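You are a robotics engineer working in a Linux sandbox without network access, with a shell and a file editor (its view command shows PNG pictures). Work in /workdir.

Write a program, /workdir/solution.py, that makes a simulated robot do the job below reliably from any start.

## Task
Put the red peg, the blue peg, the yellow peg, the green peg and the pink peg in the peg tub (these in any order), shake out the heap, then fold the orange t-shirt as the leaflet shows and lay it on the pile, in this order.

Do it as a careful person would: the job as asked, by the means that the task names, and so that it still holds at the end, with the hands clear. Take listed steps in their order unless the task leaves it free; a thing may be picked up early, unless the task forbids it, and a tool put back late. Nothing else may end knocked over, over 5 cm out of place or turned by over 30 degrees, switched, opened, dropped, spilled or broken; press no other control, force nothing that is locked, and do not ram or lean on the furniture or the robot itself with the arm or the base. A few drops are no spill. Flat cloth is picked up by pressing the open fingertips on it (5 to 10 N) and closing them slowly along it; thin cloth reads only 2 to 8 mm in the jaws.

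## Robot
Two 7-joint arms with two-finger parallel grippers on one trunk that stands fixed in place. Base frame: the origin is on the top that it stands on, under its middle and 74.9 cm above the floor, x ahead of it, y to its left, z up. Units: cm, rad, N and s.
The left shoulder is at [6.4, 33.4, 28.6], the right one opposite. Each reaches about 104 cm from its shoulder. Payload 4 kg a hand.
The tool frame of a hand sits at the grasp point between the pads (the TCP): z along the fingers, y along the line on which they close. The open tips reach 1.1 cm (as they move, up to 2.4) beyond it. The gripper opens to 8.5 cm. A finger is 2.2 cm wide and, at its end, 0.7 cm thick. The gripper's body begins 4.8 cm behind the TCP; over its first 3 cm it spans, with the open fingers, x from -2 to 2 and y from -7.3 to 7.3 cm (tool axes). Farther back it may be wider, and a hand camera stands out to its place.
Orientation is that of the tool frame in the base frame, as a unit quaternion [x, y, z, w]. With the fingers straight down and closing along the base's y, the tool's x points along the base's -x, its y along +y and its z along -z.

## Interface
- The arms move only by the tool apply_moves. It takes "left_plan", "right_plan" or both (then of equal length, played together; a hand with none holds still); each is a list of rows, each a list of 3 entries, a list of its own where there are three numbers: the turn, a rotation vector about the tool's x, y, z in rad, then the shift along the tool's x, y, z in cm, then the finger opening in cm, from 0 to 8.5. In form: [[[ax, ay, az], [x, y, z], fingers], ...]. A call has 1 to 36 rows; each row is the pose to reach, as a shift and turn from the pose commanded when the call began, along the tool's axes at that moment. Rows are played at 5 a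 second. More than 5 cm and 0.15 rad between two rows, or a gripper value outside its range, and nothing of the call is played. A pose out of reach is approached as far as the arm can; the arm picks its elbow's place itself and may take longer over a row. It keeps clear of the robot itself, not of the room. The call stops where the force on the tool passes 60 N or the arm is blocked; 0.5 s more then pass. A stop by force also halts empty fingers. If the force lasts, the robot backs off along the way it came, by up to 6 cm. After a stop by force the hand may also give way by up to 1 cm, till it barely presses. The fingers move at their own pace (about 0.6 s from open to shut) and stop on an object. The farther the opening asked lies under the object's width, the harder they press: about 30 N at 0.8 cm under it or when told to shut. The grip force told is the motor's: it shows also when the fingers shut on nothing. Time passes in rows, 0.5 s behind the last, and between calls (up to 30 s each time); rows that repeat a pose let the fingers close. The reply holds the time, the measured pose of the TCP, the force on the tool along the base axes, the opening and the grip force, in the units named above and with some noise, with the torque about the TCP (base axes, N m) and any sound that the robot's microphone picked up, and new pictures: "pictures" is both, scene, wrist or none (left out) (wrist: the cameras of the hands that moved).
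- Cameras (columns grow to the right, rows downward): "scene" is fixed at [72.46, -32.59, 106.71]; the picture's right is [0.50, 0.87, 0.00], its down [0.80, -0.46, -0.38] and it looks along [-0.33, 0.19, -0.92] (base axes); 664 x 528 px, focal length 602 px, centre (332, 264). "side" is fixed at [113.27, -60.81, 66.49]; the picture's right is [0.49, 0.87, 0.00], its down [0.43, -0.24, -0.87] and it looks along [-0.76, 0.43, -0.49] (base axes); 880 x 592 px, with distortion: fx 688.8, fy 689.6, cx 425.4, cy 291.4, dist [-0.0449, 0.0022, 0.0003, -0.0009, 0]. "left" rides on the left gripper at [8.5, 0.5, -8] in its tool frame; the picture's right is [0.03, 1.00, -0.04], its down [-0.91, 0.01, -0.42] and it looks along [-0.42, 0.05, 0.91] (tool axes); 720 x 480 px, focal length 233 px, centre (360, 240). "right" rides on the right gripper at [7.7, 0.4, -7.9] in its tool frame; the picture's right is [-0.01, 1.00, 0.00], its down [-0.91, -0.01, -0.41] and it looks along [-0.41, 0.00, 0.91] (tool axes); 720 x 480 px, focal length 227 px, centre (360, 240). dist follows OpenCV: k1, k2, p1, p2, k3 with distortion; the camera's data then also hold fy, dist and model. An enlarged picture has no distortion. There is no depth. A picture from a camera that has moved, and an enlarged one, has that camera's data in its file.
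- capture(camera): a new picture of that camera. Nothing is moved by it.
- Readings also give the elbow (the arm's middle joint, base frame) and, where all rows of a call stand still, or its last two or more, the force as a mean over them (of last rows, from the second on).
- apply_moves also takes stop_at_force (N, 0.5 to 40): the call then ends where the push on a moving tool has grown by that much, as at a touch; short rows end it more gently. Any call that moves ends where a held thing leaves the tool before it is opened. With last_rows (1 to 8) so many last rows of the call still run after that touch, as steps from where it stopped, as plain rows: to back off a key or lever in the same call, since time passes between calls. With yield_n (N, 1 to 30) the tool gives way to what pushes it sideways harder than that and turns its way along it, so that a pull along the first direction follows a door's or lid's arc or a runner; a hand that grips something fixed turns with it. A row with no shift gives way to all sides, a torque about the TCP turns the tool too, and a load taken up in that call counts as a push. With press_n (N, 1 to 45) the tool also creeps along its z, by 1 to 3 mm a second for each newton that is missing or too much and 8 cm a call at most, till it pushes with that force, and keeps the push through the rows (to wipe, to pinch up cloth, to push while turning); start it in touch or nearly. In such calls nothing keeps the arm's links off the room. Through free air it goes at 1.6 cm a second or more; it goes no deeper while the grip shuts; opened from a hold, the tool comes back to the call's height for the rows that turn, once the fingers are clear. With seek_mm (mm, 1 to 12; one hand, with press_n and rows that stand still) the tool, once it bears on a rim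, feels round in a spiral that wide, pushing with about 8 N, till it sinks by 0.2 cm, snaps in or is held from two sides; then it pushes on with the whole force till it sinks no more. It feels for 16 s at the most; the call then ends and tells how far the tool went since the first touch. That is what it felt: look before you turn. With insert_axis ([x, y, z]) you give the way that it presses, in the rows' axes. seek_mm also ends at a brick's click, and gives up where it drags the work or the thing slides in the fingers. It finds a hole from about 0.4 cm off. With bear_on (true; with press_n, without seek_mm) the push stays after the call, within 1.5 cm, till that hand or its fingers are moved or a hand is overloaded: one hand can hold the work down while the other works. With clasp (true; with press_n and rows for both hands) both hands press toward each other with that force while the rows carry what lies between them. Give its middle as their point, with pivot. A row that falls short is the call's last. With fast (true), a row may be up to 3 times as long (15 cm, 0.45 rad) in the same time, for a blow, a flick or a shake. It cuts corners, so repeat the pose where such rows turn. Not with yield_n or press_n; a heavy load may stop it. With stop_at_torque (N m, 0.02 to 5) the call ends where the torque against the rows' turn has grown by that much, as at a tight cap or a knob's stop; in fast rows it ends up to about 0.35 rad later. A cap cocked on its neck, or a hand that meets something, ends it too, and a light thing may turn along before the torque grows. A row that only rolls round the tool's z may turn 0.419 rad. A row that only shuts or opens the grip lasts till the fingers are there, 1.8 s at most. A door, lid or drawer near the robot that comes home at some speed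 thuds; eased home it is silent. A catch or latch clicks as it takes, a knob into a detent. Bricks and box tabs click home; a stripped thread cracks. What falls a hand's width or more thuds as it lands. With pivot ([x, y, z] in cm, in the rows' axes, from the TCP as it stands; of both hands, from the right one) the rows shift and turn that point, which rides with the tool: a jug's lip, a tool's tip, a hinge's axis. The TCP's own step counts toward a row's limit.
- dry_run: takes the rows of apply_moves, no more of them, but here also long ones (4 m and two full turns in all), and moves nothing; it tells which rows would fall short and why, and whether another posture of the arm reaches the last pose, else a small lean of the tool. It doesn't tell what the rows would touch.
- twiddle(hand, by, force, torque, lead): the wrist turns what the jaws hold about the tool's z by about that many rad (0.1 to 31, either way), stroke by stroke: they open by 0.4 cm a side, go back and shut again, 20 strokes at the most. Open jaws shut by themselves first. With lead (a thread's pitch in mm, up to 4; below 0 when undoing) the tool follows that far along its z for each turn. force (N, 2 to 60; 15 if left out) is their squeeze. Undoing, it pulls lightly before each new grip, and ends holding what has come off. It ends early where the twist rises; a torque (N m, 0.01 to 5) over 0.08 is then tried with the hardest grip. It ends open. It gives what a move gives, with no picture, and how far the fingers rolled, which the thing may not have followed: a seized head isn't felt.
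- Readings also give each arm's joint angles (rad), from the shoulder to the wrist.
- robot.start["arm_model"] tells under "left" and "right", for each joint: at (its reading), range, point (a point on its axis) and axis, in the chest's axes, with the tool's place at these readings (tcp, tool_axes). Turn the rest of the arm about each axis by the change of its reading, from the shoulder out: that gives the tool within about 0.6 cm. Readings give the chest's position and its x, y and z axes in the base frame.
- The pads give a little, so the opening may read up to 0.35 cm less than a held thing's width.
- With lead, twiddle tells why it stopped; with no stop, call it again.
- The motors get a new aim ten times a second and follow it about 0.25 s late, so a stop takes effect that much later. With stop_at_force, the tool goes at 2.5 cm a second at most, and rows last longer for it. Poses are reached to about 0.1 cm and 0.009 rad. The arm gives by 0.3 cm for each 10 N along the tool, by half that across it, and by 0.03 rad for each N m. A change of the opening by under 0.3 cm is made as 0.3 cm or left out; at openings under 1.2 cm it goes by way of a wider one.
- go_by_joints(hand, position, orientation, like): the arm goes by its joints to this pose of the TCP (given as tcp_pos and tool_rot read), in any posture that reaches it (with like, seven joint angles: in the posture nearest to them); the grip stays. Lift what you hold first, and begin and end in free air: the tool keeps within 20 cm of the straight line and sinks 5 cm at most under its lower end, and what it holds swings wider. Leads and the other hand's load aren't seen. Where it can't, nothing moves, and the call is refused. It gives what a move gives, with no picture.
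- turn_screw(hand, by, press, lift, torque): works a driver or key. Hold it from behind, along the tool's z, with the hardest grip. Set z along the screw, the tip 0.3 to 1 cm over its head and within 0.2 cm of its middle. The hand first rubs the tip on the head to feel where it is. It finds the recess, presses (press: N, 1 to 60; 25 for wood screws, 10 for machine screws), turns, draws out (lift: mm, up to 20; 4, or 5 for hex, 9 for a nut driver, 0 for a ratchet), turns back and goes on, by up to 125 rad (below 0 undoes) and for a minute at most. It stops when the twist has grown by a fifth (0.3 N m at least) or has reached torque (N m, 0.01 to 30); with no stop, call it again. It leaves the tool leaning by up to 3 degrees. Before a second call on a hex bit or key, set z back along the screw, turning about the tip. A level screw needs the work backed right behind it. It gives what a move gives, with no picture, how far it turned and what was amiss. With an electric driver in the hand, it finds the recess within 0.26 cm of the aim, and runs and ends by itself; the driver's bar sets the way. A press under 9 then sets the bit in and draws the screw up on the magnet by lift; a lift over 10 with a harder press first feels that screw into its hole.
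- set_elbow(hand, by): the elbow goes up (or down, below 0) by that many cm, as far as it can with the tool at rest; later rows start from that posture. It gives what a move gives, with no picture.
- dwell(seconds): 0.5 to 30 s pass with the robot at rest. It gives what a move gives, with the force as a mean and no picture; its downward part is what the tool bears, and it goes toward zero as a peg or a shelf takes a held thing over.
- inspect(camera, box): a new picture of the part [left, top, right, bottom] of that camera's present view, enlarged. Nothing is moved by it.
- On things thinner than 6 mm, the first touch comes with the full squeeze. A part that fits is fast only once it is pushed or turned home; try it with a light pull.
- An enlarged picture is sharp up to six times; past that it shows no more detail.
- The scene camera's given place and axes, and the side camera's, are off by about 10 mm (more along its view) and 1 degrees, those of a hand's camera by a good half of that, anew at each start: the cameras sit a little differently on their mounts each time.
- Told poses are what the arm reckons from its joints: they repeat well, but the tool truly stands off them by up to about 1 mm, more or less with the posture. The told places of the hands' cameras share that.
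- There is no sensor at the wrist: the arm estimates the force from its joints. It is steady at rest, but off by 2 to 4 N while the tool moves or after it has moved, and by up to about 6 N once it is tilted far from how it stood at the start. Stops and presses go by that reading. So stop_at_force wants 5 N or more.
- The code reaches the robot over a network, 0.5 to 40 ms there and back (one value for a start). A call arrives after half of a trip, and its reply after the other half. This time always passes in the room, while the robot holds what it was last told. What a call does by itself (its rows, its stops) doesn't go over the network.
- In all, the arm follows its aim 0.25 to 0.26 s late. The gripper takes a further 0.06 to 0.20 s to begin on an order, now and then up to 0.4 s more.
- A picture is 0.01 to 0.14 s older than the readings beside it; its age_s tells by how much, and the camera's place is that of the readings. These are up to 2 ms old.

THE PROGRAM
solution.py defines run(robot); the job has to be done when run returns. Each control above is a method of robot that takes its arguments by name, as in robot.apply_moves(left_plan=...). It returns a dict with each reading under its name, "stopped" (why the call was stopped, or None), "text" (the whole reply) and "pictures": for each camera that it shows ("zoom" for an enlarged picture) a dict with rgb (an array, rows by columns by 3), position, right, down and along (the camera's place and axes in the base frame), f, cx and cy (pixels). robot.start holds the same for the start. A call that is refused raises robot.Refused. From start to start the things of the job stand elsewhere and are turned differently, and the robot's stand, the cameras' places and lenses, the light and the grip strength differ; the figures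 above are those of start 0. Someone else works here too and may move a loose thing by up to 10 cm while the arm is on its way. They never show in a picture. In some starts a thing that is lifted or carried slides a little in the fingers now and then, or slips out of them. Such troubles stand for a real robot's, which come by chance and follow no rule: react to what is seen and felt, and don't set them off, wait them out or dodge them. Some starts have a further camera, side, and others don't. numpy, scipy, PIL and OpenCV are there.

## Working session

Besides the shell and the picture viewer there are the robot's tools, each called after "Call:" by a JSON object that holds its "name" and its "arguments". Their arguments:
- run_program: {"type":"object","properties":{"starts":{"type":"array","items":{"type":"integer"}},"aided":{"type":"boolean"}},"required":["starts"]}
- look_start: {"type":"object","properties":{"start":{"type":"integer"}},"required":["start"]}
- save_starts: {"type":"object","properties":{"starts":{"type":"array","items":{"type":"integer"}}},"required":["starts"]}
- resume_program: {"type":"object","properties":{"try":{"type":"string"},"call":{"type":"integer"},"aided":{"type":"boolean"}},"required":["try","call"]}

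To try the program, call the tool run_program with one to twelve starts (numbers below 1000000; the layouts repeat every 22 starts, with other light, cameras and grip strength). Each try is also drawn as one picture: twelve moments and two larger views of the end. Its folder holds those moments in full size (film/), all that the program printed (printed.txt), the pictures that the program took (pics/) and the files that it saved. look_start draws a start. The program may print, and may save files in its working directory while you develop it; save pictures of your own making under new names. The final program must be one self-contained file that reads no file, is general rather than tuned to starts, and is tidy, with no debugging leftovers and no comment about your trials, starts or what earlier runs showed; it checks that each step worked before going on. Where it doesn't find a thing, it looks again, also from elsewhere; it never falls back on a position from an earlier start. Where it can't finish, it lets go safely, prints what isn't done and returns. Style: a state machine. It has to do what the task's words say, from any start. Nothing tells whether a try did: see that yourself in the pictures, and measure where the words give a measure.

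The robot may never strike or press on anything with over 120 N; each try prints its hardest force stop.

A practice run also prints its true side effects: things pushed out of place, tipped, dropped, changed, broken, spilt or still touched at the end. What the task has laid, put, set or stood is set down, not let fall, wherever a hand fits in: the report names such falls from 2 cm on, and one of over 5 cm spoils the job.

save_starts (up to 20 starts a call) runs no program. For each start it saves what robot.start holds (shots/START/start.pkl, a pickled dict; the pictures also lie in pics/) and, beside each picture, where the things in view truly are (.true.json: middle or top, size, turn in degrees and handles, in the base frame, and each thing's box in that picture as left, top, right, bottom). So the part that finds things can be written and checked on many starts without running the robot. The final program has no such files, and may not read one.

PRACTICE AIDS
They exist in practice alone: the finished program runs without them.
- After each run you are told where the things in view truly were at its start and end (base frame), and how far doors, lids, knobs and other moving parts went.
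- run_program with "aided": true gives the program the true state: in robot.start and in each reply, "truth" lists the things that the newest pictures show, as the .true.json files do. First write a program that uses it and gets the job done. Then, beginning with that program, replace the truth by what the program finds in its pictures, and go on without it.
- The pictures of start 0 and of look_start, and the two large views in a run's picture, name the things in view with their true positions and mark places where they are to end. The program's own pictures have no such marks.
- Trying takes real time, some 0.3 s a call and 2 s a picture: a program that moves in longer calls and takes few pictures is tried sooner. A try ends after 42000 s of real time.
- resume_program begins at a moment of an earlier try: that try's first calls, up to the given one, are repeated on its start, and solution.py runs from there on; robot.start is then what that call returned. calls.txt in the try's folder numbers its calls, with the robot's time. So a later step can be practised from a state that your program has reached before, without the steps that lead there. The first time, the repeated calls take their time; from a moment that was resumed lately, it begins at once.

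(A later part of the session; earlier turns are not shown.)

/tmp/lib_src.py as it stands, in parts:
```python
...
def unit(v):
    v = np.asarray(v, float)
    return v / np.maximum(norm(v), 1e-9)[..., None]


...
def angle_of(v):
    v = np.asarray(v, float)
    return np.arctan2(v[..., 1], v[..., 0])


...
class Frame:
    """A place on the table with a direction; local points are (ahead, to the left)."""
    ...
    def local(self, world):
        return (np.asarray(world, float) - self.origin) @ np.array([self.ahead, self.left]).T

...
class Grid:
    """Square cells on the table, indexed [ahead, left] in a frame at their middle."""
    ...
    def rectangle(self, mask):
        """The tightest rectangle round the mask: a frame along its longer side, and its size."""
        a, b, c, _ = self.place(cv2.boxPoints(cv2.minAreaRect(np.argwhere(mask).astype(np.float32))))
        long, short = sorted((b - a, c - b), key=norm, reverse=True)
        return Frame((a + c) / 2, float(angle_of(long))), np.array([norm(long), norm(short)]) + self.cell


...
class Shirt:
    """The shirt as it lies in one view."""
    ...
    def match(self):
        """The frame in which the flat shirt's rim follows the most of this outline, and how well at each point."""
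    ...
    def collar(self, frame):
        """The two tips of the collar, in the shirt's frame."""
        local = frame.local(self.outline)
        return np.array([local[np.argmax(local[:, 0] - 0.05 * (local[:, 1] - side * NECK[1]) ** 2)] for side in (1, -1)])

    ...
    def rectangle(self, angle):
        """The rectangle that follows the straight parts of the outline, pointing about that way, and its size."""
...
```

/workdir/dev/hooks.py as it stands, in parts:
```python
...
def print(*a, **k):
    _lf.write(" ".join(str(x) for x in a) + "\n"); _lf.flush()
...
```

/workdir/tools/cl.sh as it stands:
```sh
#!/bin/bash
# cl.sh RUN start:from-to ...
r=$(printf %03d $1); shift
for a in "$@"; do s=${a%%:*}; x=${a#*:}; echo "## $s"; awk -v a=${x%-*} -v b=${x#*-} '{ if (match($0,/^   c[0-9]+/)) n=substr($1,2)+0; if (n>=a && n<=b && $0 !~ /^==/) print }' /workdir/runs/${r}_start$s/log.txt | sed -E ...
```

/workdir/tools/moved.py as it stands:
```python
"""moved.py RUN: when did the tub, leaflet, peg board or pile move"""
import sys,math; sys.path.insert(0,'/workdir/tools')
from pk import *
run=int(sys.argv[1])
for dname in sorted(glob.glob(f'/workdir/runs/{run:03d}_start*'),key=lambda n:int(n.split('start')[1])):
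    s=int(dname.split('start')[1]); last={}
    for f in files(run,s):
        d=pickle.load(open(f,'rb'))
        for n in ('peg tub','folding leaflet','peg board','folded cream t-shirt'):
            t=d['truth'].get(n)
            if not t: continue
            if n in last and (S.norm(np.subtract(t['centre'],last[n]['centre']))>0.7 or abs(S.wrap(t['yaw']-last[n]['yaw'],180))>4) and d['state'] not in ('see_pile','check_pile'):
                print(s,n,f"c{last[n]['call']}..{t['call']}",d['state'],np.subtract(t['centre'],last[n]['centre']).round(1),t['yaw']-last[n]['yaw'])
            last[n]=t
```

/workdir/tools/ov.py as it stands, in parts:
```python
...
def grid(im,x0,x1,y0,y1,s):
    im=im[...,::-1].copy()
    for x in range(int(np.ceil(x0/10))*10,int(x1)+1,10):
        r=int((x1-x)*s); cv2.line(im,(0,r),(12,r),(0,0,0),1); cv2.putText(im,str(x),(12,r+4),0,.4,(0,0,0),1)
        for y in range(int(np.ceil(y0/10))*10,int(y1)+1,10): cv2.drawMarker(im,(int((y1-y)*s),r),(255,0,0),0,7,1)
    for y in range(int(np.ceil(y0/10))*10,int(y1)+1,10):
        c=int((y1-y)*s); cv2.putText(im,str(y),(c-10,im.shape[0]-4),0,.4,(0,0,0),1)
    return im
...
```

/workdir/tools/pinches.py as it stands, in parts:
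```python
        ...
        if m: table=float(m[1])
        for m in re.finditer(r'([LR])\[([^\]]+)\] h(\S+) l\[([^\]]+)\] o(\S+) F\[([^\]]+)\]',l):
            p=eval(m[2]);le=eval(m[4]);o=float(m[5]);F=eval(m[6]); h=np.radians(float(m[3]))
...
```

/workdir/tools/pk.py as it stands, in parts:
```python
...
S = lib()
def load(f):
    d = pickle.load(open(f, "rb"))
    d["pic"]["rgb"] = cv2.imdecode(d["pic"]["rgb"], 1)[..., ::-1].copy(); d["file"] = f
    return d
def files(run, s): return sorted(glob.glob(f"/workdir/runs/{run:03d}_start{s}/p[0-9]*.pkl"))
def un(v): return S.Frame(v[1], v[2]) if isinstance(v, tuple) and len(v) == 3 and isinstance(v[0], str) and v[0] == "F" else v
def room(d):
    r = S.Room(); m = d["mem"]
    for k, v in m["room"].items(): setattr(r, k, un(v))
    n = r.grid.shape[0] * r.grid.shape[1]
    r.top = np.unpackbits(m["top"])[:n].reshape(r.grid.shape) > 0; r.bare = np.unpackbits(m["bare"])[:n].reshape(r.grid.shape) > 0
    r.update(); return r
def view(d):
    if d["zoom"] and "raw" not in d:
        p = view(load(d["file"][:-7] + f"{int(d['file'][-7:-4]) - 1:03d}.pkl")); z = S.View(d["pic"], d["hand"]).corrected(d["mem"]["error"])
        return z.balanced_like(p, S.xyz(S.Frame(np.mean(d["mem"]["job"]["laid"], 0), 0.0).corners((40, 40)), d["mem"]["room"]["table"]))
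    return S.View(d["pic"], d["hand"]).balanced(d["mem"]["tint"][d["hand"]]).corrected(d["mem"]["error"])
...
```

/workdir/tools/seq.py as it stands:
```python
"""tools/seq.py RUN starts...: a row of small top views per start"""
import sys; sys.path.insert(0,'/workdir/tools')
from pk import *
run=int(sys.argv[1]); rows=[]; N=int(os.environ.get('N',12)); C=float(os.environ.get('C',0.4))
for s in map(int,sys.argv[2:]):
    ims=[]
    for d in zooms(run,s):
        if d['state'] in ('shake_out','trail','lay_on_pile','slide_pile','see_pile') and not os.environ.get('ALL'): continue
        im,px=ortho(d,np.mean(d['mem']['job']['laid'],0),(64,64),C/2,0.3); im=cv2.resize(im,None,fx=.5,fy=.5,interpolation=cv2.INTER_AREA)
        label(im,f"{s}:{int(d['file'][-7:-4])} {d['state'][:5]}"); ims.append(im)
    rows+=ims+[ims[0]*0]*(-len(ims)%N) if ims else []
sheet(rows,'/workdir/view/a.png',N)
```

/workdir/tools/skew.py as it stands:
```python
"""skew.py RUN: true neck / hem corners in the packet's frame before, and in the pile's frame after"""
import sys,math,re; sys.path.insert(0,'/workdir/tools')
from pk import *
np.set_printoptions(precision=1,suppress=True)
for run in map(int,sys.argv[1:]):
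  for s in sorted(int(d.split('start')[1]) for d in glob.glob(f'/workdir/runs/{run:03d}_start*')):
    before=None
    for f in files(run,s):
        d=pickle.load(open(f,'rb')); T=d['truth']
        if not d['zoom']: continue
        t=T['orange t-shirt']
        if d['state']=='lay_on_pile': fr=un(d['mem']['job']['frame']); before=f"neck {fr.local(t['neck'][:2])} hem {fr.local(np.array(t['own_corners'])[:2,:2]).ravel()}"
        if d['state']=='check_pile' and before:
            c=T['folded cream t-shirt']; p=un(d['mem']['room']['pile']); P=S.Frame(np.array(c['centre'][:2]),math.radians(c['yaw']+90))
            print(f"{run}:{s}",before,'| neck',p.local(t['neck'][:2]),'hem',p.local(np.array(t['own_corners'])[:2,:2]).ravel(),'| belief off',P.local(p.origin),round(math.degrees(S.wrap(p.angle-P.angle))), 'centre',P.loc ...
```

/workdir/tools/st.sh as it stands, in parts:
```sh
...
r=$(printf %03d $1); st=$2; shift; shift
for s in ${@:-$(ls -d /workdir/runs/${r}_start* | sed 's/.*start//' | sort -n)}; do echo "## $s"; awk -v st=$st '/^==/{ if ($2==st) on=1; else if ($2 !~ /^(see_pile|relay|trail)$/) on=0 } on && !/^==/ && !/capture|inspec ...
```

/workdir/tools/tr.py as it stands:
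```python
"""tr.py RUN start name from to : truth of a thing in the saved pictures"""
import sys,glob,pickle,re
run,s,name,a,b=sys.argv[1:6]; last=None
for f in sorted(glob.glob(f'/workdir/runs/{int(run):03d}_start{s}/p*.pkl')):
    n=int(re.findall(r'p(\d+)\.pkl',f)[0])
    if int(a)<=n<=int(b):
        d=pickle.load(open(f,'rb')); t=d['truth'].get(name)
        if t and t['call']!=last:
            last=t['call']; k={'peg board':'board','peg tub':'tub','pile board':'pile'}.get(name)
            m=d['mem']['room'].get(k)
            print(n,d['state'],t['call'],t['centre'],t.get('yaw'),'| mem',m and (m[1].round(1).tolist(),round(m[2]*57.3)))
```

View /workdir/view/a.png

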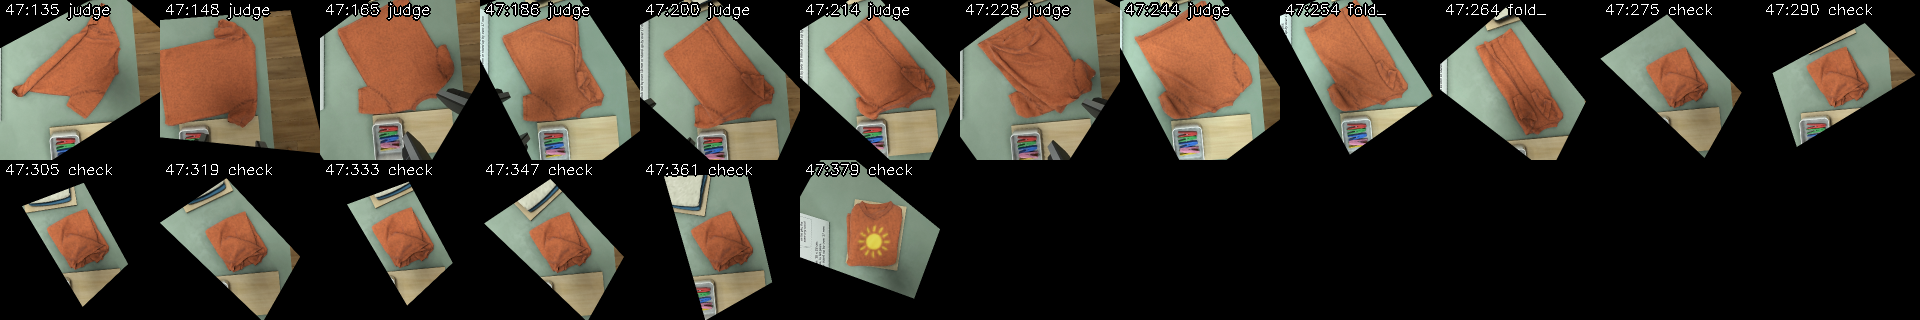

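```bash
cd /workdir && python3 tools/moved.py 34 2>&1 | cut -c1-260 | head -30; python3 tools/skew.py 34 2>&1 | cut -c1-200 | tail -14
```

```text
45 peg tub c108..117 see_board [  9.5 -23.7   0. ] 15.0
45 peg board c108..117 see_board [  9. -21.   0.] 15.0
45 peg tub c403..413 see_board [-9.4 24.5  0. ] -17.0
45 peg board c403..413 see_board [-8.9 21.5  0. ] -17.0
47 folded cream t-shirt c277..286 check_packet [-18.7  -1.1   0. ] -83.0
47 folded cream t-shirt c292..301 check_packet [0.  5.3 0. ] -16.0
47 folded cream t-shirt c307..315 check_packet [2.6 3.6 0. ] 17.0
47 folded cream t-shirt c321..329 check_packet [ 0.2 -9.2  0. ] 0.0
47 folded cream t-shirt c335..343 check_packet [-2.9  6.   0. ] 17.0
47 folded cream t-shirt c349..360 check_packet [-0.4  2.3  0. ] -51.0
50 peg tub c91..101 see_board [ 2.2 40.9  0. ] -30.0
50 peg board c91..101 see_board [-3.  42.1  0. ] -30.0
50 folding leaflet c153..167 judge [0.7 2.  0. ] -4.0
50 folded cream t-shirt c216..225 check_packet [-17.6   8.9   0. ] 36.0
50 peg tub c273..284 see_board [ -1.8 -41.7   0. ] 30.0
50 peg board c273..284 see_board [  3.3 -42.9   0. ] 30.0
57 folded cream t-shirt c191..200 check_packet [-23.4  11.4   0. ] 19.0
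57 folded cream t-shirt c206..215 check_packet [ 3.3 -3.5  0. ] -15.0
57 folded cream t-shirt c221..230 check_packet [ 2.9 -1.2  0. ] -31.0
57 folded cream t-shirt c236..244 check_packet [-3.   5.8  0. ] 36.0
57 folded cream t-shirt c250..259 check_packet [ 0.2 -0.5  0. ] -15.0
57 folded cream t-shirt c265..274 check_packet [ 2.8 -3.9  0. ] -49.0
58 peg tub c97..106 see_board [  6.  -20.9   0. ] -1.0
58 peg board c97..106 see_board [  6.  -20.9   0. ] 0.0
58 peg tub c239..248 see_board [-6.2 20.7  0. ] 1.0
58 peg board c239..248 see_board [-6.2 20.7  0. ] 1.0
63 peg tub c94..102 see_board [  9.4 -24.3   0. ] 17.0
63 peg board c94..102 see_board [  9.  -21.4   0. ] 17.0
63 peg tub c244..252 see_board [-9.6 24.6  0. ] -18.0
63 peg board c244..252 see_board [-9.2 21.6  0. ] -18.0
34:44 neck [9.8 0.7] hem [10.1 -2.6  9.7  2.3] | neck [ 9.9 -0. ] hem [ 6.7  4.3  5.3 -7.2] | belief off [-0.3  0. ] 1 centre [-1.3 -0.2]
34:45 neck [ 9.6 -0.2] hem [ 5.2 -0.6  9.   1. ] | neck [ 9.4 -0.8] hem [ 5.   2.8  5.8 -3.3] | belief off [-0.3 -0. ] 1 centre [-2.  -0.6]
34:47 neck [ 9.8 -1.1] hem [ 9.  -5.2 11.1  1.3] | neck [10.5  0.3] hem [ 6.6  5.3  7.3 -5.3] | belief off [-0.4  0.3] 0 centre [-2.   0.2]
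34:50 neck [9.3 0.3] hem [ 9.9 -0.8  9.2  1.9] | neck [ 9.9 -0.6] hem [ 6.7  2.7  7.1 -3.4] | belief off [-0.3  0.2] -1 centre [-1.6  0.2]
34:51 neck [10.2  1. ] hem [ 8.5 -2.4  6.5  1.8] | neck [10.8  3.1] hem [ 5.   4.8  6.1 -3.5] | belief off [-0.2  0.2] 1 centre [-1.7  0.7]
34:57 neck [ 8.9 -0.3] hem [11.2 -2.3  8.7  2.4] | neck [9.2 2.3] hem [ 8.9  5.4  7.2 -4.5] | belief off [-0.4 -0.1] 0 centre [-2.   0.1]
34:58 neck [ 9.7 -0.2] hem [ 8.8 -1.4  6.8  2.4] | neck [10.7 -0.3] hem [ 6.3  1.2  6.2 -4.4] | belief off [-0.4  0.1] 1 centre [-1.4 -1. ]
34:59 neck [9.8 0.1] hem [ 7.7 -0.5  9.3  1.8] | neck [10.3  1.2] hem [ 5.9  5.1  7.4 -3.7] | belief off [-0.2  0.1] 2 centre [-1.2  0.8]
34:63 neck [9.4 0.7] hem [ 9.1 -2.7  9.5  2.1] | neck [ 9.9 -0.9] hem [ 6.5  4.   4.7 -2.7] | belief off [-0.2  0.2] 1 centre [-2.1  0.6]
34:64 neck [ 9.9 -1.3] hem [ 8.2 -1.6  8.9  0.2] | neck [ 9.2 -1.3] hem [ 5.3  1.7  4.8 -3.8] | belief off [-0.2  0.1] 1 centre [-3.2 -1. ]
34:65 neck [ 7.8 -0.7] hem [ 7.9 -0.8  7.2  3.6] | neck [9.7 4.4] hem [ 4.8  3.1  3.2 -3.2] | belief off [0.1 0.1] 1 centre [-2.4  0.7]
```

```bash
cd /workdir && W=190 tools/cl.sh 34 50:142-168; python3 tools/tr.py 34 50 "folding leaflet" 140 170 | head; python3 tools/seq.py 34 50
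```

```text
## 50
c142 inspect 
M c142 judge hem=11.5 top=24.6 hem_off=8.28 collar_off=10.5 body=0.572 yoke=0.349 area=770 sun=13.7 fold=120 move=8.02 at [40.0, -2.0] 317 open 0.53
c143 m16 L[43.1,3.3,4.9] h-20 l[-0,0] o4.03 F[-0,0,1] R[32.2,-14.4,5.1] h47 l[0,-0] o3.58 F[-1,0,-0] sw6
c144 m4 L[43,3.2,0.3] h-20 l[-0,-0] o4.03 F[-1,1,4] R[32.3,-14.3,0.3] h47 l[-0,0] o3.58 F[-2,-2,1]
c145 m1 L[42.6,1.9,0.5] h-20 l[0,-1] o0.45 F[-0,0,12] R[33.1,-15,0.3] h47 l[-0,0] o0.35 F[-2,0,8]
c146 m18 L[24.3,-8.7,50.5] h45 l[5,-10] o0.38 F[1,-2,1] R[39.3,-20.7,50.7] h105 l[11,4] o0.35 F[-2,-3,-1]
c147 dwell
c148 m5 L[23,-7.4,50.6] h45 l[5,-11] o0.38 F[4,-3,1] R[40.8,-21.9,50.7] h105 l[11,4] o0.35 F[-4,2,0] !! stopped in row 3 (right hand): TOUCH
c149 m8 L[22.9,-7.4,50.7] h45 l[5,-11] o0.38 F[3,-4,1] R[40.7,-21.8,50.6] h105 l[11,4] o0.35 F[-4,0,-2]
c150 m24 L[38.8,11.4,1.1] h30 l[17,27] o0.38 F[1,-2,1] sw10 R[56.2,-2.8,1.2] h105 l[0,-0] o0.35 F[-1,1,-1] sw8
c151 m1 L[38.8,11.7,1.4] h30 l[17,27] o4.0 F[-0,0,1] sw10 R[56.3,-2.9,1.2] h105 l[0,0] o4.03 F[-0,0,-1] sw8
c152 m4 L[41.1,14.2,1.1] h30 l[16,28] o4.0 F[-2,-0,1] sw10 R[59.4,1,1.2] h105 l[0,-0] o4.03 F[0,-2,-1] sw7
c153 m2 L[40.9,14.3,8.1] h30 l[16,28] o4.0 F[-0,0,0] sw9 R[59.5,0.9,8.4] h105 l[0,-0] o4.03 F[-2,-1,-1] sw7
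c154 m13 L[27.3,-6.6,34.4] h-45 l[-5,-18] o4.0 F[0,-1,1] R[42,-44,35.9] h45 l[-0,0] o4.03 F[-0,-1,1]
c155 capture
c156 inspect 
M c156 judge hem=17.6 top=20.3 hem_off=9.44 collar_off=2.49 body=0.765 yoke=0.714 area=919 sun=51.4 fold=13.6 move=6.47 at [48.0, 11.0] 227 open 0.63
plan worst 5.7 0.27s 
plan worst 5.7 0.29s 
plan worst 31.7 0.28s {'right': [[42.0, -44.0, 36.0], [50.0, -36.0, 28.0], [55.0, -26.0, 21.0], [58.0, -13.0, 13.0], [57.0, 2.0, 12.0], [57.0, 2.0, 5.0], [57.0, 2.0, 5.0], [57.0, 2.0, 5.0], 
c157 m16 L[44.1,14.7,4.9] h-152 l[17,9] o4.29 F[-0,-0,2] sw6 R[57.1,1.8,5.2] h-43 l[0,-0] o3.65 F[-2,-0,-2] sw16
c158 set_elb R[57.1,1.8,5.1] h-43 l[0,0] o3.65 F[0,-1,0]
plan worst 5.7 0.17s 
c159 m5 L[44.2,14.6,0.4] h-137 l[23,21] o4.19 F[0,-2,5] R[57,1.7,0.3] h-44 l[0,-0] o3.65 F[-0,0,-0]
c160 m1 L[44.4,14.3,0.1] h-136 l[23,21] o0.67 F[-1,-2,8] R[56.3,1,0.3] h-44 l[0,0] o0.32 F[0,-1,4]
c161 m20 L[47.4,-14.6,50.7] h-195 l[34,-18] o0.64 F[2,0,1] sw6 R[32.1,-23.7,50.9] h-120 l[11,4] o0.29 F[1,-2,-0]
c162 m6 L[50.7,-12.8,50.8] h-195 l[41,-21] o0.58 F[-1,0,1] sw6 R[28.7,-25.7,50.9] h-120 l[11,4] o0.29 F[1,-1,-2] !! stopped in row 5 (left hand): TOUCH
c163 m8 L[50.7,-12.7,50.7] h-195 l[41,-21] o0.58 F[-0,-0,1] sw6 R[28.8,-25.7,50.8] h-120 l[11,4] o0.29 F[1,0,-1]
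c164 m26 L[37.9,8.2,1] h-180 l[0,-0] o0.58 F[-1,-2,1] sw11 R[16.7,-4,1] h-75 l[-13,5] o0.32 F[1,-1,-1]
c165 m1 L[38,8.2,1] h-180 l[0,-0] o4.03 F[1,-1,2] sw11 R[16.6,-4,1.4] h-75 l[-13,5] o4.0 F[-1,0,1]
c166 m4 L[35.5,12.6,1.2] h-180 l[-0,-0] o4.03 F[0,-0,2] sw10 R[14.2,0.3,1.1] h-75 l[-17,3] o4.0 F[-0,-1,0]
c167 m2 L[35.4,12.3,8.1] h-180 l[0,0] o4.03 F[-2,-1,1] sw11 R[14.2,0.4,8.2] h-75 l[-17,3] o4.0 F[-1,2,1]
c168 m13 L[42.5,-7.1,33.8] h-135 l[-12,-8] o4.03 F[-0,-1,1] R[42,-44.1,35.8] h-45 l[-0,0] o4.0 F[0,-1,1]
141 judge 141 [65.6, 23.1, 13.2] 6.0 | mem None
142 judge 142 [65.6, 23.1, 13.2] 6.0 | mem None
155 judge 153 [65.6, 23.1, 13.2] 6.0 | mem None
169 judge 167 [66.3, 25.1, 13.2] 2.0 | mem None
/workdir/view/a.png (160, 1920, 3)
```

```bash
cd /workdir && cat tools/skew.py | head -30; for s in 44 45 47 50 51 57 58 59 63 64 65; do echo "## $s"; awk '/^== lay_on_pile/{f=1;n=0} /^== check_pile/{f=0} f&&/apply_m/&&/o0\.|o1\./{print}' runs/034_start$s/log.txt | sed -E 's/\[[0-9]+s\] t=[0-9.]+ //; s/^ +//; s/apply_//; s/ sw[0-9]+//g' | head -3 | cut -c1-150; done
```

```text
"""skew.py RUN: true neck / hem corners in the packet's frame before, and in the pile's frame after"""
import sys,math,re; sys.path.insert(0,'/workdir/tools')
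from pk import *
np.set_printoptions(precision=1,suppress=True)
for run in map(int,sys.argv[1:]):
  for s in sorted(int(d.split('start')[1]) for d in glob.glob(f'/workdir/runs/{run:03d}_start*')):
    before=None
    for f in files(run,s):
        d=pickle.load(open(f,'rb')); T=d['truth']
        if not d['zoom']: continue
        t=T['orange t-shirt']
        if d['state']=='lay_on_pile': fr=un(d['mem']['job']['frame']); before=f"neck {fr.local(t['neck'][:2])} hem {fr.local(np.array(t['own_corners'])[:2,:2]).ravel()}"
        if d['state']=='check_pile' and before:
            c=T['folded cream t-shirt']; p=un(d['mem']['room']['pile']); P=S.Frame(np.array(c['centre'][:2]),math.radians(c['yaw']+90))
            print(f"{run}:{s}",before,'| neck',p.local(t['neck'][:2]),'hem',p.local(np.array(t['own_corners'])[:2,:2]).ravel(),'| belief off',P.local(p.origin),round(math.degrees(S.wrap(p.angle-P.angle))), 'centre',P.local(t['centre'][:2])); before=None
## 44
c291 m1 L[50.8,-13.5,0.1] h-159 l[30,11] o0.84 F[1,2,10] R[64.7,-8.5,0.2] h21 l[18,6] o0.56 F[-1,-3,11]
c292 m28 L[71.6,10,28.6] h-173 l[24,3] o0.67 F[-1,1,-0] R[85.9,11.6,28.3] h6 l[32,44] o0.53 F[-0,-4,-1]
c293 m16 L[74.4,-12.2,5.6] h-173 l[27,-13] o0.64 F[0,3,2] R[88.6,-10.5,5.6] h7 l[30,12] o0.53 F[-1,-0,2]
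## 45
c381 m1 L[33.4,0,0.8] h9 l[-18,-4] o0.68 F[-2,-3,18] R[18.7,-1.9,1] h9 l[0,0] o0.79 F[-2,2,24]
c382 m36 L[20,52.4,30.2] h84 l[-3,-17] o0.64 F[0,1,1] R[18.4,38,28.9] h83 l[-12,25] o0.73 F[0,0,-1]
c383 m3 L[19,55.2,30] h87 l[-1,-19] o0.64 F[-0,-2,1] R[18.3,40.8,30.1] h87 l[-15,26] o0.73 F[-0,2,-3]
## 47
c370 m1 L[52.7,-10.5,0.2] h108 l[6,-18] o0.8 F[1,0,4] R[59.6,-23.7,0.5] h-57 l[0,-0] o0.6 F[1,0,12]
c371 m33 L[88.8,0.6,29.5] h68 l[40,-29] o0.71 F[2,0,1] R[87.1,-13.4,28.7] h-97 l[39,-5] o0.56 F[0,-0,-1]
c372 m16 L[66.9,3.4,6] h68 l[3,-14] o0.71 F[2,2,1] R[65.2,-10.8,5.8] h-97 l[8,-1] o0.52 F[1,1,1]
## 50
c248 m1 L[35,-23.9,0.9] h-152 l[11,5] o0.77 F[-0,-1,9] R[48.5,-16.3,0.8] h43 l[9,8] o0.7 F[-3,-3,9]
c249 m31 L[64,5.3,29.6] h-182 l[19,8] o0.64 F[1,-1,1] R[78,1,29.6] h-17 l[21,27] o0.64 F[-2,-3,0]
c250 m16 L[57.4,-15.9,6.5] h-182 l[19,-9] o0.67 F[1,1,3] R[71.6,-20.2,6.4] h-17 l[17,12] o0.64 F[-1,0,1]
## 51
c235 m1 L[46.1,-21.3,0.8] h-172 l[25,3] o0.76 F[2,0,7] R[60.3,-18.2,0.9] h-7 l[20,-2] o0.64 F[-0,-2,14]
c236 m30 L[70.9,2,29.4] h-182 l[25,8] o0.68 F[3,2,-1] R[85.7,1.5,28.9] h-17 l[29,33] o0.6 F[0,0,-0]
c237 m16 L[70.2,-20.4,6.5] h-182 l[25,-17] o0.68 F[3,4,-0] R[84.8,-20.9,6.4] h-17 l[22,10] o0.52 F[-1,-1,2]
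## 57
c297 m1 L[48.5,-18.1,0.7] h30 l[27,15] o0.93 F[-2,-1,12] R[61.6,-10.3,0.9] h30 l[17,9] o0.61 F[1,-1,11]
c298 m34 L[88.1,9.5,29.5] h-63 l[35,-16] o0.7 F[-2,-2,-1] R[94.8,-3.6,28.8] h-63 l[51,5] o0.58 F[0,-1,1]
c299 m16 L[68.3,-0.5,6.5] h-63 l[7,-32] o0.7 F[2,0,3] R[74.8,-13.4,6.3] h-63 l[20,-4] o0.58 F[1,-1,1]
## 58
c214 m1 L[32.8,-4.3,0.4] h14 l[-18,-5] o0.72 F[4,-1,14] R[18,-7.6,0.5] h14 l[-5,-1] o0.72 F[-2,4,24]
c215 m36 L[25.7,49.1,29.7] h85 l[-10,-17] o0.64 F[3,-2,0] R[24.7,34.3,28.7] h85 l[1,18] o0.68 F[-1,0,0]
c216 m2 L[25.9,49.1,29.6] h85 l[-10,-18] o0.64 F[2,-3,0] R[24.5,34.4,29.7] h85 l[2,19] o0.68 F[-2,1,0]
## 59
c209 m1 L[48.5,-13.7,0.5] h-146 l[27,17] o0.67 F[-1,-2,11] R[61.8,-9.2,0.4] h19 l[18,6] o0.78 F[0,-2,9]
c210 m30 L[62,9.2,28.8] h-154 l[24,-6] o0.59 F[0,-1,-0] R[74.6,15.3,28.9] h26 l[14,43] o0.67 F[2,0,-1]
c211 m16 L[71.7,-11,6] h-169 l[21,-12] o0.59 F[-1,1,2] R[84.5,-4.8,5.9] h26 l[25,21] o0.67 F[0,0,-0]
## 63
c223 m1 L[19.3,0.9,0.2] h-3 l[0,0] o0.83 F[1,1,14] R[33.8,-3.5,0.2] h-18 l[-17,6] o0.8 F[0,2,14]
c224 m26 L[24.8,44.4,28.9] h-63 l[-15,-7] o0.7 F[-0,-2,0] R[27.7,30.4,28.6] h-78 l[-4,18] o0.7 F[0,0,1]
c225 m16 L[46.3,48.9,5.8] h-63 l[-7,-4] o0.77 F[-2,-1,2] R[49.2,35.1,5.8] h-78 l[4,20] o0.7 F[-2,-1,2]
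## 64
c254 m1 L[15.9,5.1,-0.2] h16 l[0,0] o2.36 F[1,1,12] R[31.6,3.2,-0.1] h-14 l[-24,6] o0.64 F[2,2,6]
c255 m36 L[16.2,50.9,28.8] h-49 l[-6,-5] o0.76 F[-0,-1,1] R[22.5,37.5,29.1] h-64 l[-4,26] o0.6 F[-0,2,0]
c256 m16 L[36.2,60.3,5.5] h-49 l[-0,-0] o0.76 F[-2,-0,2] R[42.8,47.3,5.6] h-79 l[1,38] o0.6 F[1,2,1]
## 65
c284 m1 L[56.5,-0.5,0.6] h91 l[0,-7] o0.55 F[-2,-0,11] R[57.7,-15.2,0.6] h-89 l[0,13] o0.89 F[3,-3,10]
c285 m29 L[36.9,29.6,29.5] h96 l[0,-6] o0.52 F[-1,0,-0] R[38.5,15.3,29.4] h-84 l[-2,13] o0.78 F[1,-1,-2]
c286 m16 L[59,32.2,6] h96 l[1,-6] o0.55 F[-2,0,1] R[60.6,17.5,6.2] h-84 l[7,13] o0.78 F[0,-2,-2]
```

```bash
cd /workdir && cat > tools/skew2.py <<'EOF'
import sys,math,re; sys.path.insert(0,'/workdir/tools')
from pk import *
for run in map(int,sys.argv[1:]):
  for s in sorted(int(d.split('start')[1]) for d in glob.glob(f'/workdir/runs/{run:03d}_start*')):
    before=None; L={int(m[1]):l for l in open(f'/workdir/runs/{run:03d}_start{s}/log.txt') if (m:=re.match(r'   c(\d+) ',l))}
    for f in files(run,s):
        d=pickle.load(open(f,'rb')); T=d['truth']
        if not d['zoom']: continue
        t=T['orange t-shirt']; n=int(f[-7:-4])
        if d['state']=='lay_on_pile': fr=un(d['mem']['job']['frame']); before=(fr.local(t['neck'][:2]),fr.local(np.array(t['own_corners'])[:2,:2]).mean(0),n,fr)
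        if d['state']=='check_pile' and before:
            p=un(d['mem']['room']['pile']); R=[]
            for k in range(before[2],n):
                h=[(eval(m[2]),float(m[3]),eval(m[4]),float(m[5]),eval(m[6])) for m in re.finditer(r'([LR])\[([^\]]+)\] h(\S+) l\[([^\]]+)\] o(\S+) F\[([^\]]+)\]',L.get(k,''))]
                if len(h)==2 and max(h[0][3],h[1][3])<2.5: R.append(h)
            a,b=R[0],R[-1]; sg=np.sign(p.local(b[0][0][:2])[1])  # + = toward left hand
            nk=(p.local(t['neck'][:2])[1]+before[0][1])*sg; hm=(p.local(np.array(t['own_corners'])[:2,:2]).mean(0)[1]+before[1][1])*sg
            def roll(h): u=S.unit(np.subtract(h[0][0],h[1][0])[:2]); return [round(float(u@x[2])) for x in h]
            def tw(h): u=math.degrees(S.angle_of(np.subtract(h[0][0],h[1][0])[:2])); return [round((x[1]-u+90)%180-90) for x in h]
            print(f"{run}:{s} neck {nk:+.1f} hem {hm:+.1f} o {a[0][3]} {a[1][3]} > {b[0][3]} {b[1][3]} F {a[0][4][2]} {a[1][4][2]} roll {roll(a)}>{roll(R[-2])}>{roll(b)} twist {tw(a)}>{tw(b)} v {[round(float(before[3].local(x[0][:2])[0]),1) for x in a]}"); before=None
EOF
python3 tools/skew2.py 31 32 34
```

```text
32:23 neck -0.5 hem +0.0 o 0.73 0.79 > 0.69 0.69 F 16 21 roll [-19, 0]>[-19, 25]>[-18, 26] twist [3, 3]>[0, 0] v [-7.8, -8.6]
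32:24 neck +0.9 hem +1.2 o 0.68 0.68 > 0.68 0.64 F 14 15 roll [-24, -19]>[-28, -18]>[-32, -18] twist [18, 2]>[15, 0] v [-8.8, -8.2]
32:28 neck -0.9 hem -1.8 o 0.79 0.64 > 0.73 0.64 F 7 21 roll [-12, -7]>[-17, -12]>[-14, -12] twist [-13, 2]>[-15, 0] v [-8.9, -8.4]
32:29 neck +1.4 hem +1.7 o 0.84 0.8 > 0.8 0.72 F 9 3 roll [-25, 13]>[-31, 13]>[-31, 13] twist [-2, -2]>[1, 1] v [-8.2, -8.5]
32:34 neck +1.2 hem -2.4 o 0.72 0.63 > 0.69 0.6 F 9 16 roll [-18, 0]>[-25, -1]>[-18, 0] twist [-12, 2]>[-15, 0] v [-9.2, -8.6]
32:35 neck +1.5 hem +2.4 o 0.79 0.77 > 0.72 0.67 F 10 12 roll [-26, 19]>[-17, 13]>[-26, 12] twist [14, -1]>[16, 1] v [-7.9, -8.1]
32:36 neck +0.3 hem +0.2 o 0.85 0.85 > 0.75 0.72 F 11 21 roll [-18, 0]>[-12, 25]>[-13, 25] twist [3, 3]>[0, 0] v [-7.5, -8.4]
32:37 neck +1.3 hem +0.2 o 0.65 0.75 > 0.6 0.65 F 9 8 roll [-30, -19]>[-24, -31]>[-25, -25] twist [15, -1]>[1, 1] v [-8.0, -8.0]
32:39 neck -0.5 hem -0.6 o 0.73 0.89 > 0.63 0.76 F 14 14 roll [0, 26]>[-4, 24]>[-3, 25] twist [17, 3]>[15, 0] v [-7.9, -8.5]
32:40 neck +1.2 hem +1.1 o 0.76 0.58 > 0.68 0.58 F 14 11 roll [-31, -13]>[-26, -19]>[-29, -18] twist [14, -1]>[15, 0] v [-7.9, -8.2]
32:41 neck -0.6 hem -0.1 o 0.9 0.77 > 0.7 0.67 F 18 18 roll [0, 25]>[0, 31]>[0, 31] twist [-1, -1]>[0, 0] v [-8.3, -8.0]
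34:44 neck +0.7 hem -1.6 o 0.84 0.56 > 0.64 0.53 F 10 11 roll [-32, -19]>[-24, -37]>[-25, -31] twist [1, 1]>[0, 0] v [-8.0, -7.7]
34:45 neck +1.0 hem +0.1 o 0.68 0.79 > 0.64 0.77 F 18 24 roll [-18, 0]>[-19, 25]>[-19, 25] twist [2, 2]>[0, 0] v [-7.8, -8.2]
34:47 neck -0.8 hem -2.0 o 0.8 0.6 > 0.71 0.52 F 4 12 roll [-19, 0]>[-24, 0]>[-14, 0] twist [-10, 5]>[-15, 0] v [-9.0, -7.6]
34:50 neck -0.3 hem +0.2 o 0.77 0.7 > 0.67 0.64 F 9 9 roll [-12, -12]>[-16, -12]>[-21, -13] twist [-1, 14]>[15, 0] v [-7.9, -8.2]
34:51 neck +4.1 hem +0.4 o 0.76 0.64 > 0.68 0.52 F 7 14 roll [-25, -19]>[-25, -28]>[-26, -22] twist [-4, -19]>[0, -15] v [-7.7, -8.6]
34:57 neck +2.0 hem +0.5 o 0.93 0.61 > 0.7 0.58 F 12 11 roll [-31, -19]>[-30, -19]>[-32, -13] twist [-1, -1]>[0, 0] v [-7.9, -8.2]
34:58 neck +0.5 hem +1.1 o 0.72 0.72 > 0.68 0.68 F 14 24 roll [-19, -5]>[-19, 19]>[-19, 19] twist [1, 1]>[0, 0] v [-8.2, -8.5]
34:59 neck +1.3 hem +1.3 o 0.67 0.78 > 0.59 0.67 F 11 9 roll [-31, -19]>[-19, -31]>[-14, -32] twist [15, 0]>[-15, 0] v [-8.4, -8.5]
34:63 neck +0.2 hem -0.4 o 0.83 0.8 > 0.77 0.7 F 14 14 roll [0, 18]>[-4, 18]>[-2, 19] twist [14, -1]>[15, 0] v [-8.5, -8.0]
34:64 neck +2.6 hem +1.8 o 2.36 0.64 > 0.76 0.6 F 12 6 roll [0, 25]>[-2, 25]>[0, 33] twist [23, -7]>[14, -16] v [-7.4, -9.4]
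34:65 neck -3.7 hem -1.3 o 0.55 0.89 > 0.55 0.78 F 11 10 roll [-7, 13]>[-6, 13]>[-6, 12] twist [-4, -4]>[0, 0] v [-8.8, -7.9]
```

```bash
cd /workdir/tools && cat > /tmp/t4.py <<'EOF'
import sys; sys.path.insert(0,'/workdir/tools')
from pk import *
np.set_printoptions(precision=1,suppress=True)
for run in (30,32,34):
  for dname in sorted(glob.glob(f"/workdir/runs/{run:03d}_start*")):
    s=int(dname.split("start")[1])
    for f in files(run,s):
        d=pickle.load(open(f,'rb'))
        if d['zoom'] and d['state']=='check_pile':
            d=load(f); v=view(d); r=room(d)
            sh=S.Shirt(v,r,S.Grid(S.Frame(r.pile.origin,0.0),(50,50),0.125),6.3); fr,size=sh.rectangle(r.pile.angle)
            c=sh.collar(fr); t=d['truth']['orange t-shirt']
            print(run,s,'true',fr.local(t['neck'][:2]),'tips',c.ravel(),f'mid {c[:,1].mean():.1f}','sun',fr.local(sh.grid.xy[sh.sun].mean(0)),size); break
EOF
python3 /tmp/t4.py | sed 's/  */ /g'
```

```text
30 0 true [10.5 0.5] tips [11.7 5.5 11.7 -4.5] mid 0.5 sun [-2.9 -1. ] [23.2 19.2]
30 10 true [11. 0.5] tips [11.5 5.2 11.7 -4.9] mid 0.2 sun [-1.8 0.5] [22.9 18.6]
30 11 true [9.8 0.2] tips [11.3 5.4 10.8 -4.6] mid 0.4 sun [-2.7 0.2] [22.3 16.9]
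30 2 true [10.4 0.2] tips [11.2 5.7 11.4 -4.6] mid 0.6 sun [-1.7 0.5] [23. 18.3]
30 21 true [10.7 -0.2] tips [11.5 5.2 11.8 -4.8] mid 0.2 sun [-1.8 0.1] [23.3 17.7]
30 3 true [10.7 1.8] tips [11.2 6.9 11.4 -3.4] mid 1.8 sun [-3.9 0.1] [23.2 18. ]
30 4 true [10.5 0.2] tips [10.7 5.4 11.7 -4.3] mid 0.5 sun [-2.8 0.6] [23.2 17.6]
30 5 true [10.6 2.2] tips [11. 4.8 11.4 -3. ] mid 0.9 sun [-2.8 -1.6] [22.6 18.5]
30 6 true [ 9.7 -0.2] tips [11. 4.6 11.2 -4.8] mid -0.1 sun [-2.6 -0. ] [22.5 17.7]
30 7 true [10.8 -0. ] tips [11.5 5.1 11.5 -4.8] mid 0.2 sun [-3.1 0.3] [23.1 18.4]
30 8 true [10. 2.4] tips [10.1 7.4 11.9 -2.4] mid 2.5 sun [-3.2 0.7] [23.2 18.1]
32 23 true [9.7 0.7] tips [10.4 5.7 10.9 -4.3] mid 0.7 sun [-3.5 0.4] [22.1 17. ]
32 24 true [10.6 0.4] tips [10.9 5.4 11.9 -4.5] mid 0.4 sun [-2.7 0.2] [23.7 17.8]
32 28 true [10.4 0.4] tips [11.4 6. 12.3 -5.3] mid 0.3 sun [-1.3 1.2] [24.5 17.2]
32 29 true [10.9 0.2] tips [11.4 5.5 11.8 -4.4] mid 0.6 sun [-2.7 1. ] [23.9 17. ]
32 34 true [11.5 0.6] tips [12. 5.3 12. -4.3] mid 0.5 sun [-1. 0.6] [23.9 17.5]
32 35 true [9.6 1.5] tips [ 9.9 6.5 10.8 -3.2] mid 1.7 sun [-3.6 0.4] [21.8 18.7]
32 36 true [10. 0.1] tips [11.2 5.1 11.6 -4.8] mid 0.2 sun [-3. -0.1] [23.1 17.6]
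32 37 true [10.2 -0.4] tips [10.9 4.8 10.9 -5.2] mid -0.2 sun [-2.9 0.1] [22. 18.2]
32 39 true [ 9.7 -0.5] tips [10.5 4.4 11.5 -5.3] mid -0.4 sun [-3.1 -0.2] [22.6 16.9]
32 40 true [11.2 2.2] tips [10.8 5.5 11.9 -2.8] mid 1.4 sun [-3.2 -1.3] [23. 19.4]
32 41 true [10.3 -0.3] tips [11.6 4.4 11.5 -5.1] mid -0.3 sun [-2.6 0.1] [23.3 17.6]
34 44 true [ 9.9 -0.2] tips [10.7 4.9 11.4 -4.9] mid 0.0 sun [-3.3 0.6] [22.9 18.7]
34 45 true [ 9.4 -0.2] tips [10.4 4.8 10.3 -5.1] mid -0.2 sun [-3.2 -0.3] [21. 17.3]
34 47 true [10.7 -0. ] tips [10.8 4.8 11.6 -5.2] mid -0.2 sun [-2.9 -0.4] [23.1 18.2]
34 50 true [10. 0.1] tips [11.1 5. 11.2 -4.4] mid 0.3 sun [-2.6 0.4] [22.5 17.3]
34 51 true [11.1 1.4] tips [11.2 6.5 12.1 -3.3] mid 1.6 sun [-2.7 1.2] [24.4 18.5]
34 57 true [9.7 1.9] tips [ 9.9 6.8 11.3 -6.3] mid 0.3 sun [-3.2 1.1] [22.7 18.5]
34 58 true [9.7 0.3] tips [10.6 5.2 10.8 -4.4] mid 0.4 sun [-3.1 0.9] [21.6 18. ]
34 59 true [10.2 -0.1] tips [11.6 4.9 11.4 -4.7] mid 0.1 sun [-2.7 -0.7] [23.6 18.4]
34 63 true [10.6 -1.5] tips [11.9 3.4 11.4 -6.7] mid -1.6 sun [-3. 0.1] [23.6 17.1]
34 64 true [10.5 0.1] tips [11.6 4.9 11.2 -5. ] mid -0.1 sun [-3.2 1.9] [22.9 19.2]
34 65 true [10.8 3. ] tips [10.5 5.9 12.3 -2.5] mid 1.7 sun [-2.1 1.3] [24. 17.9]
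```

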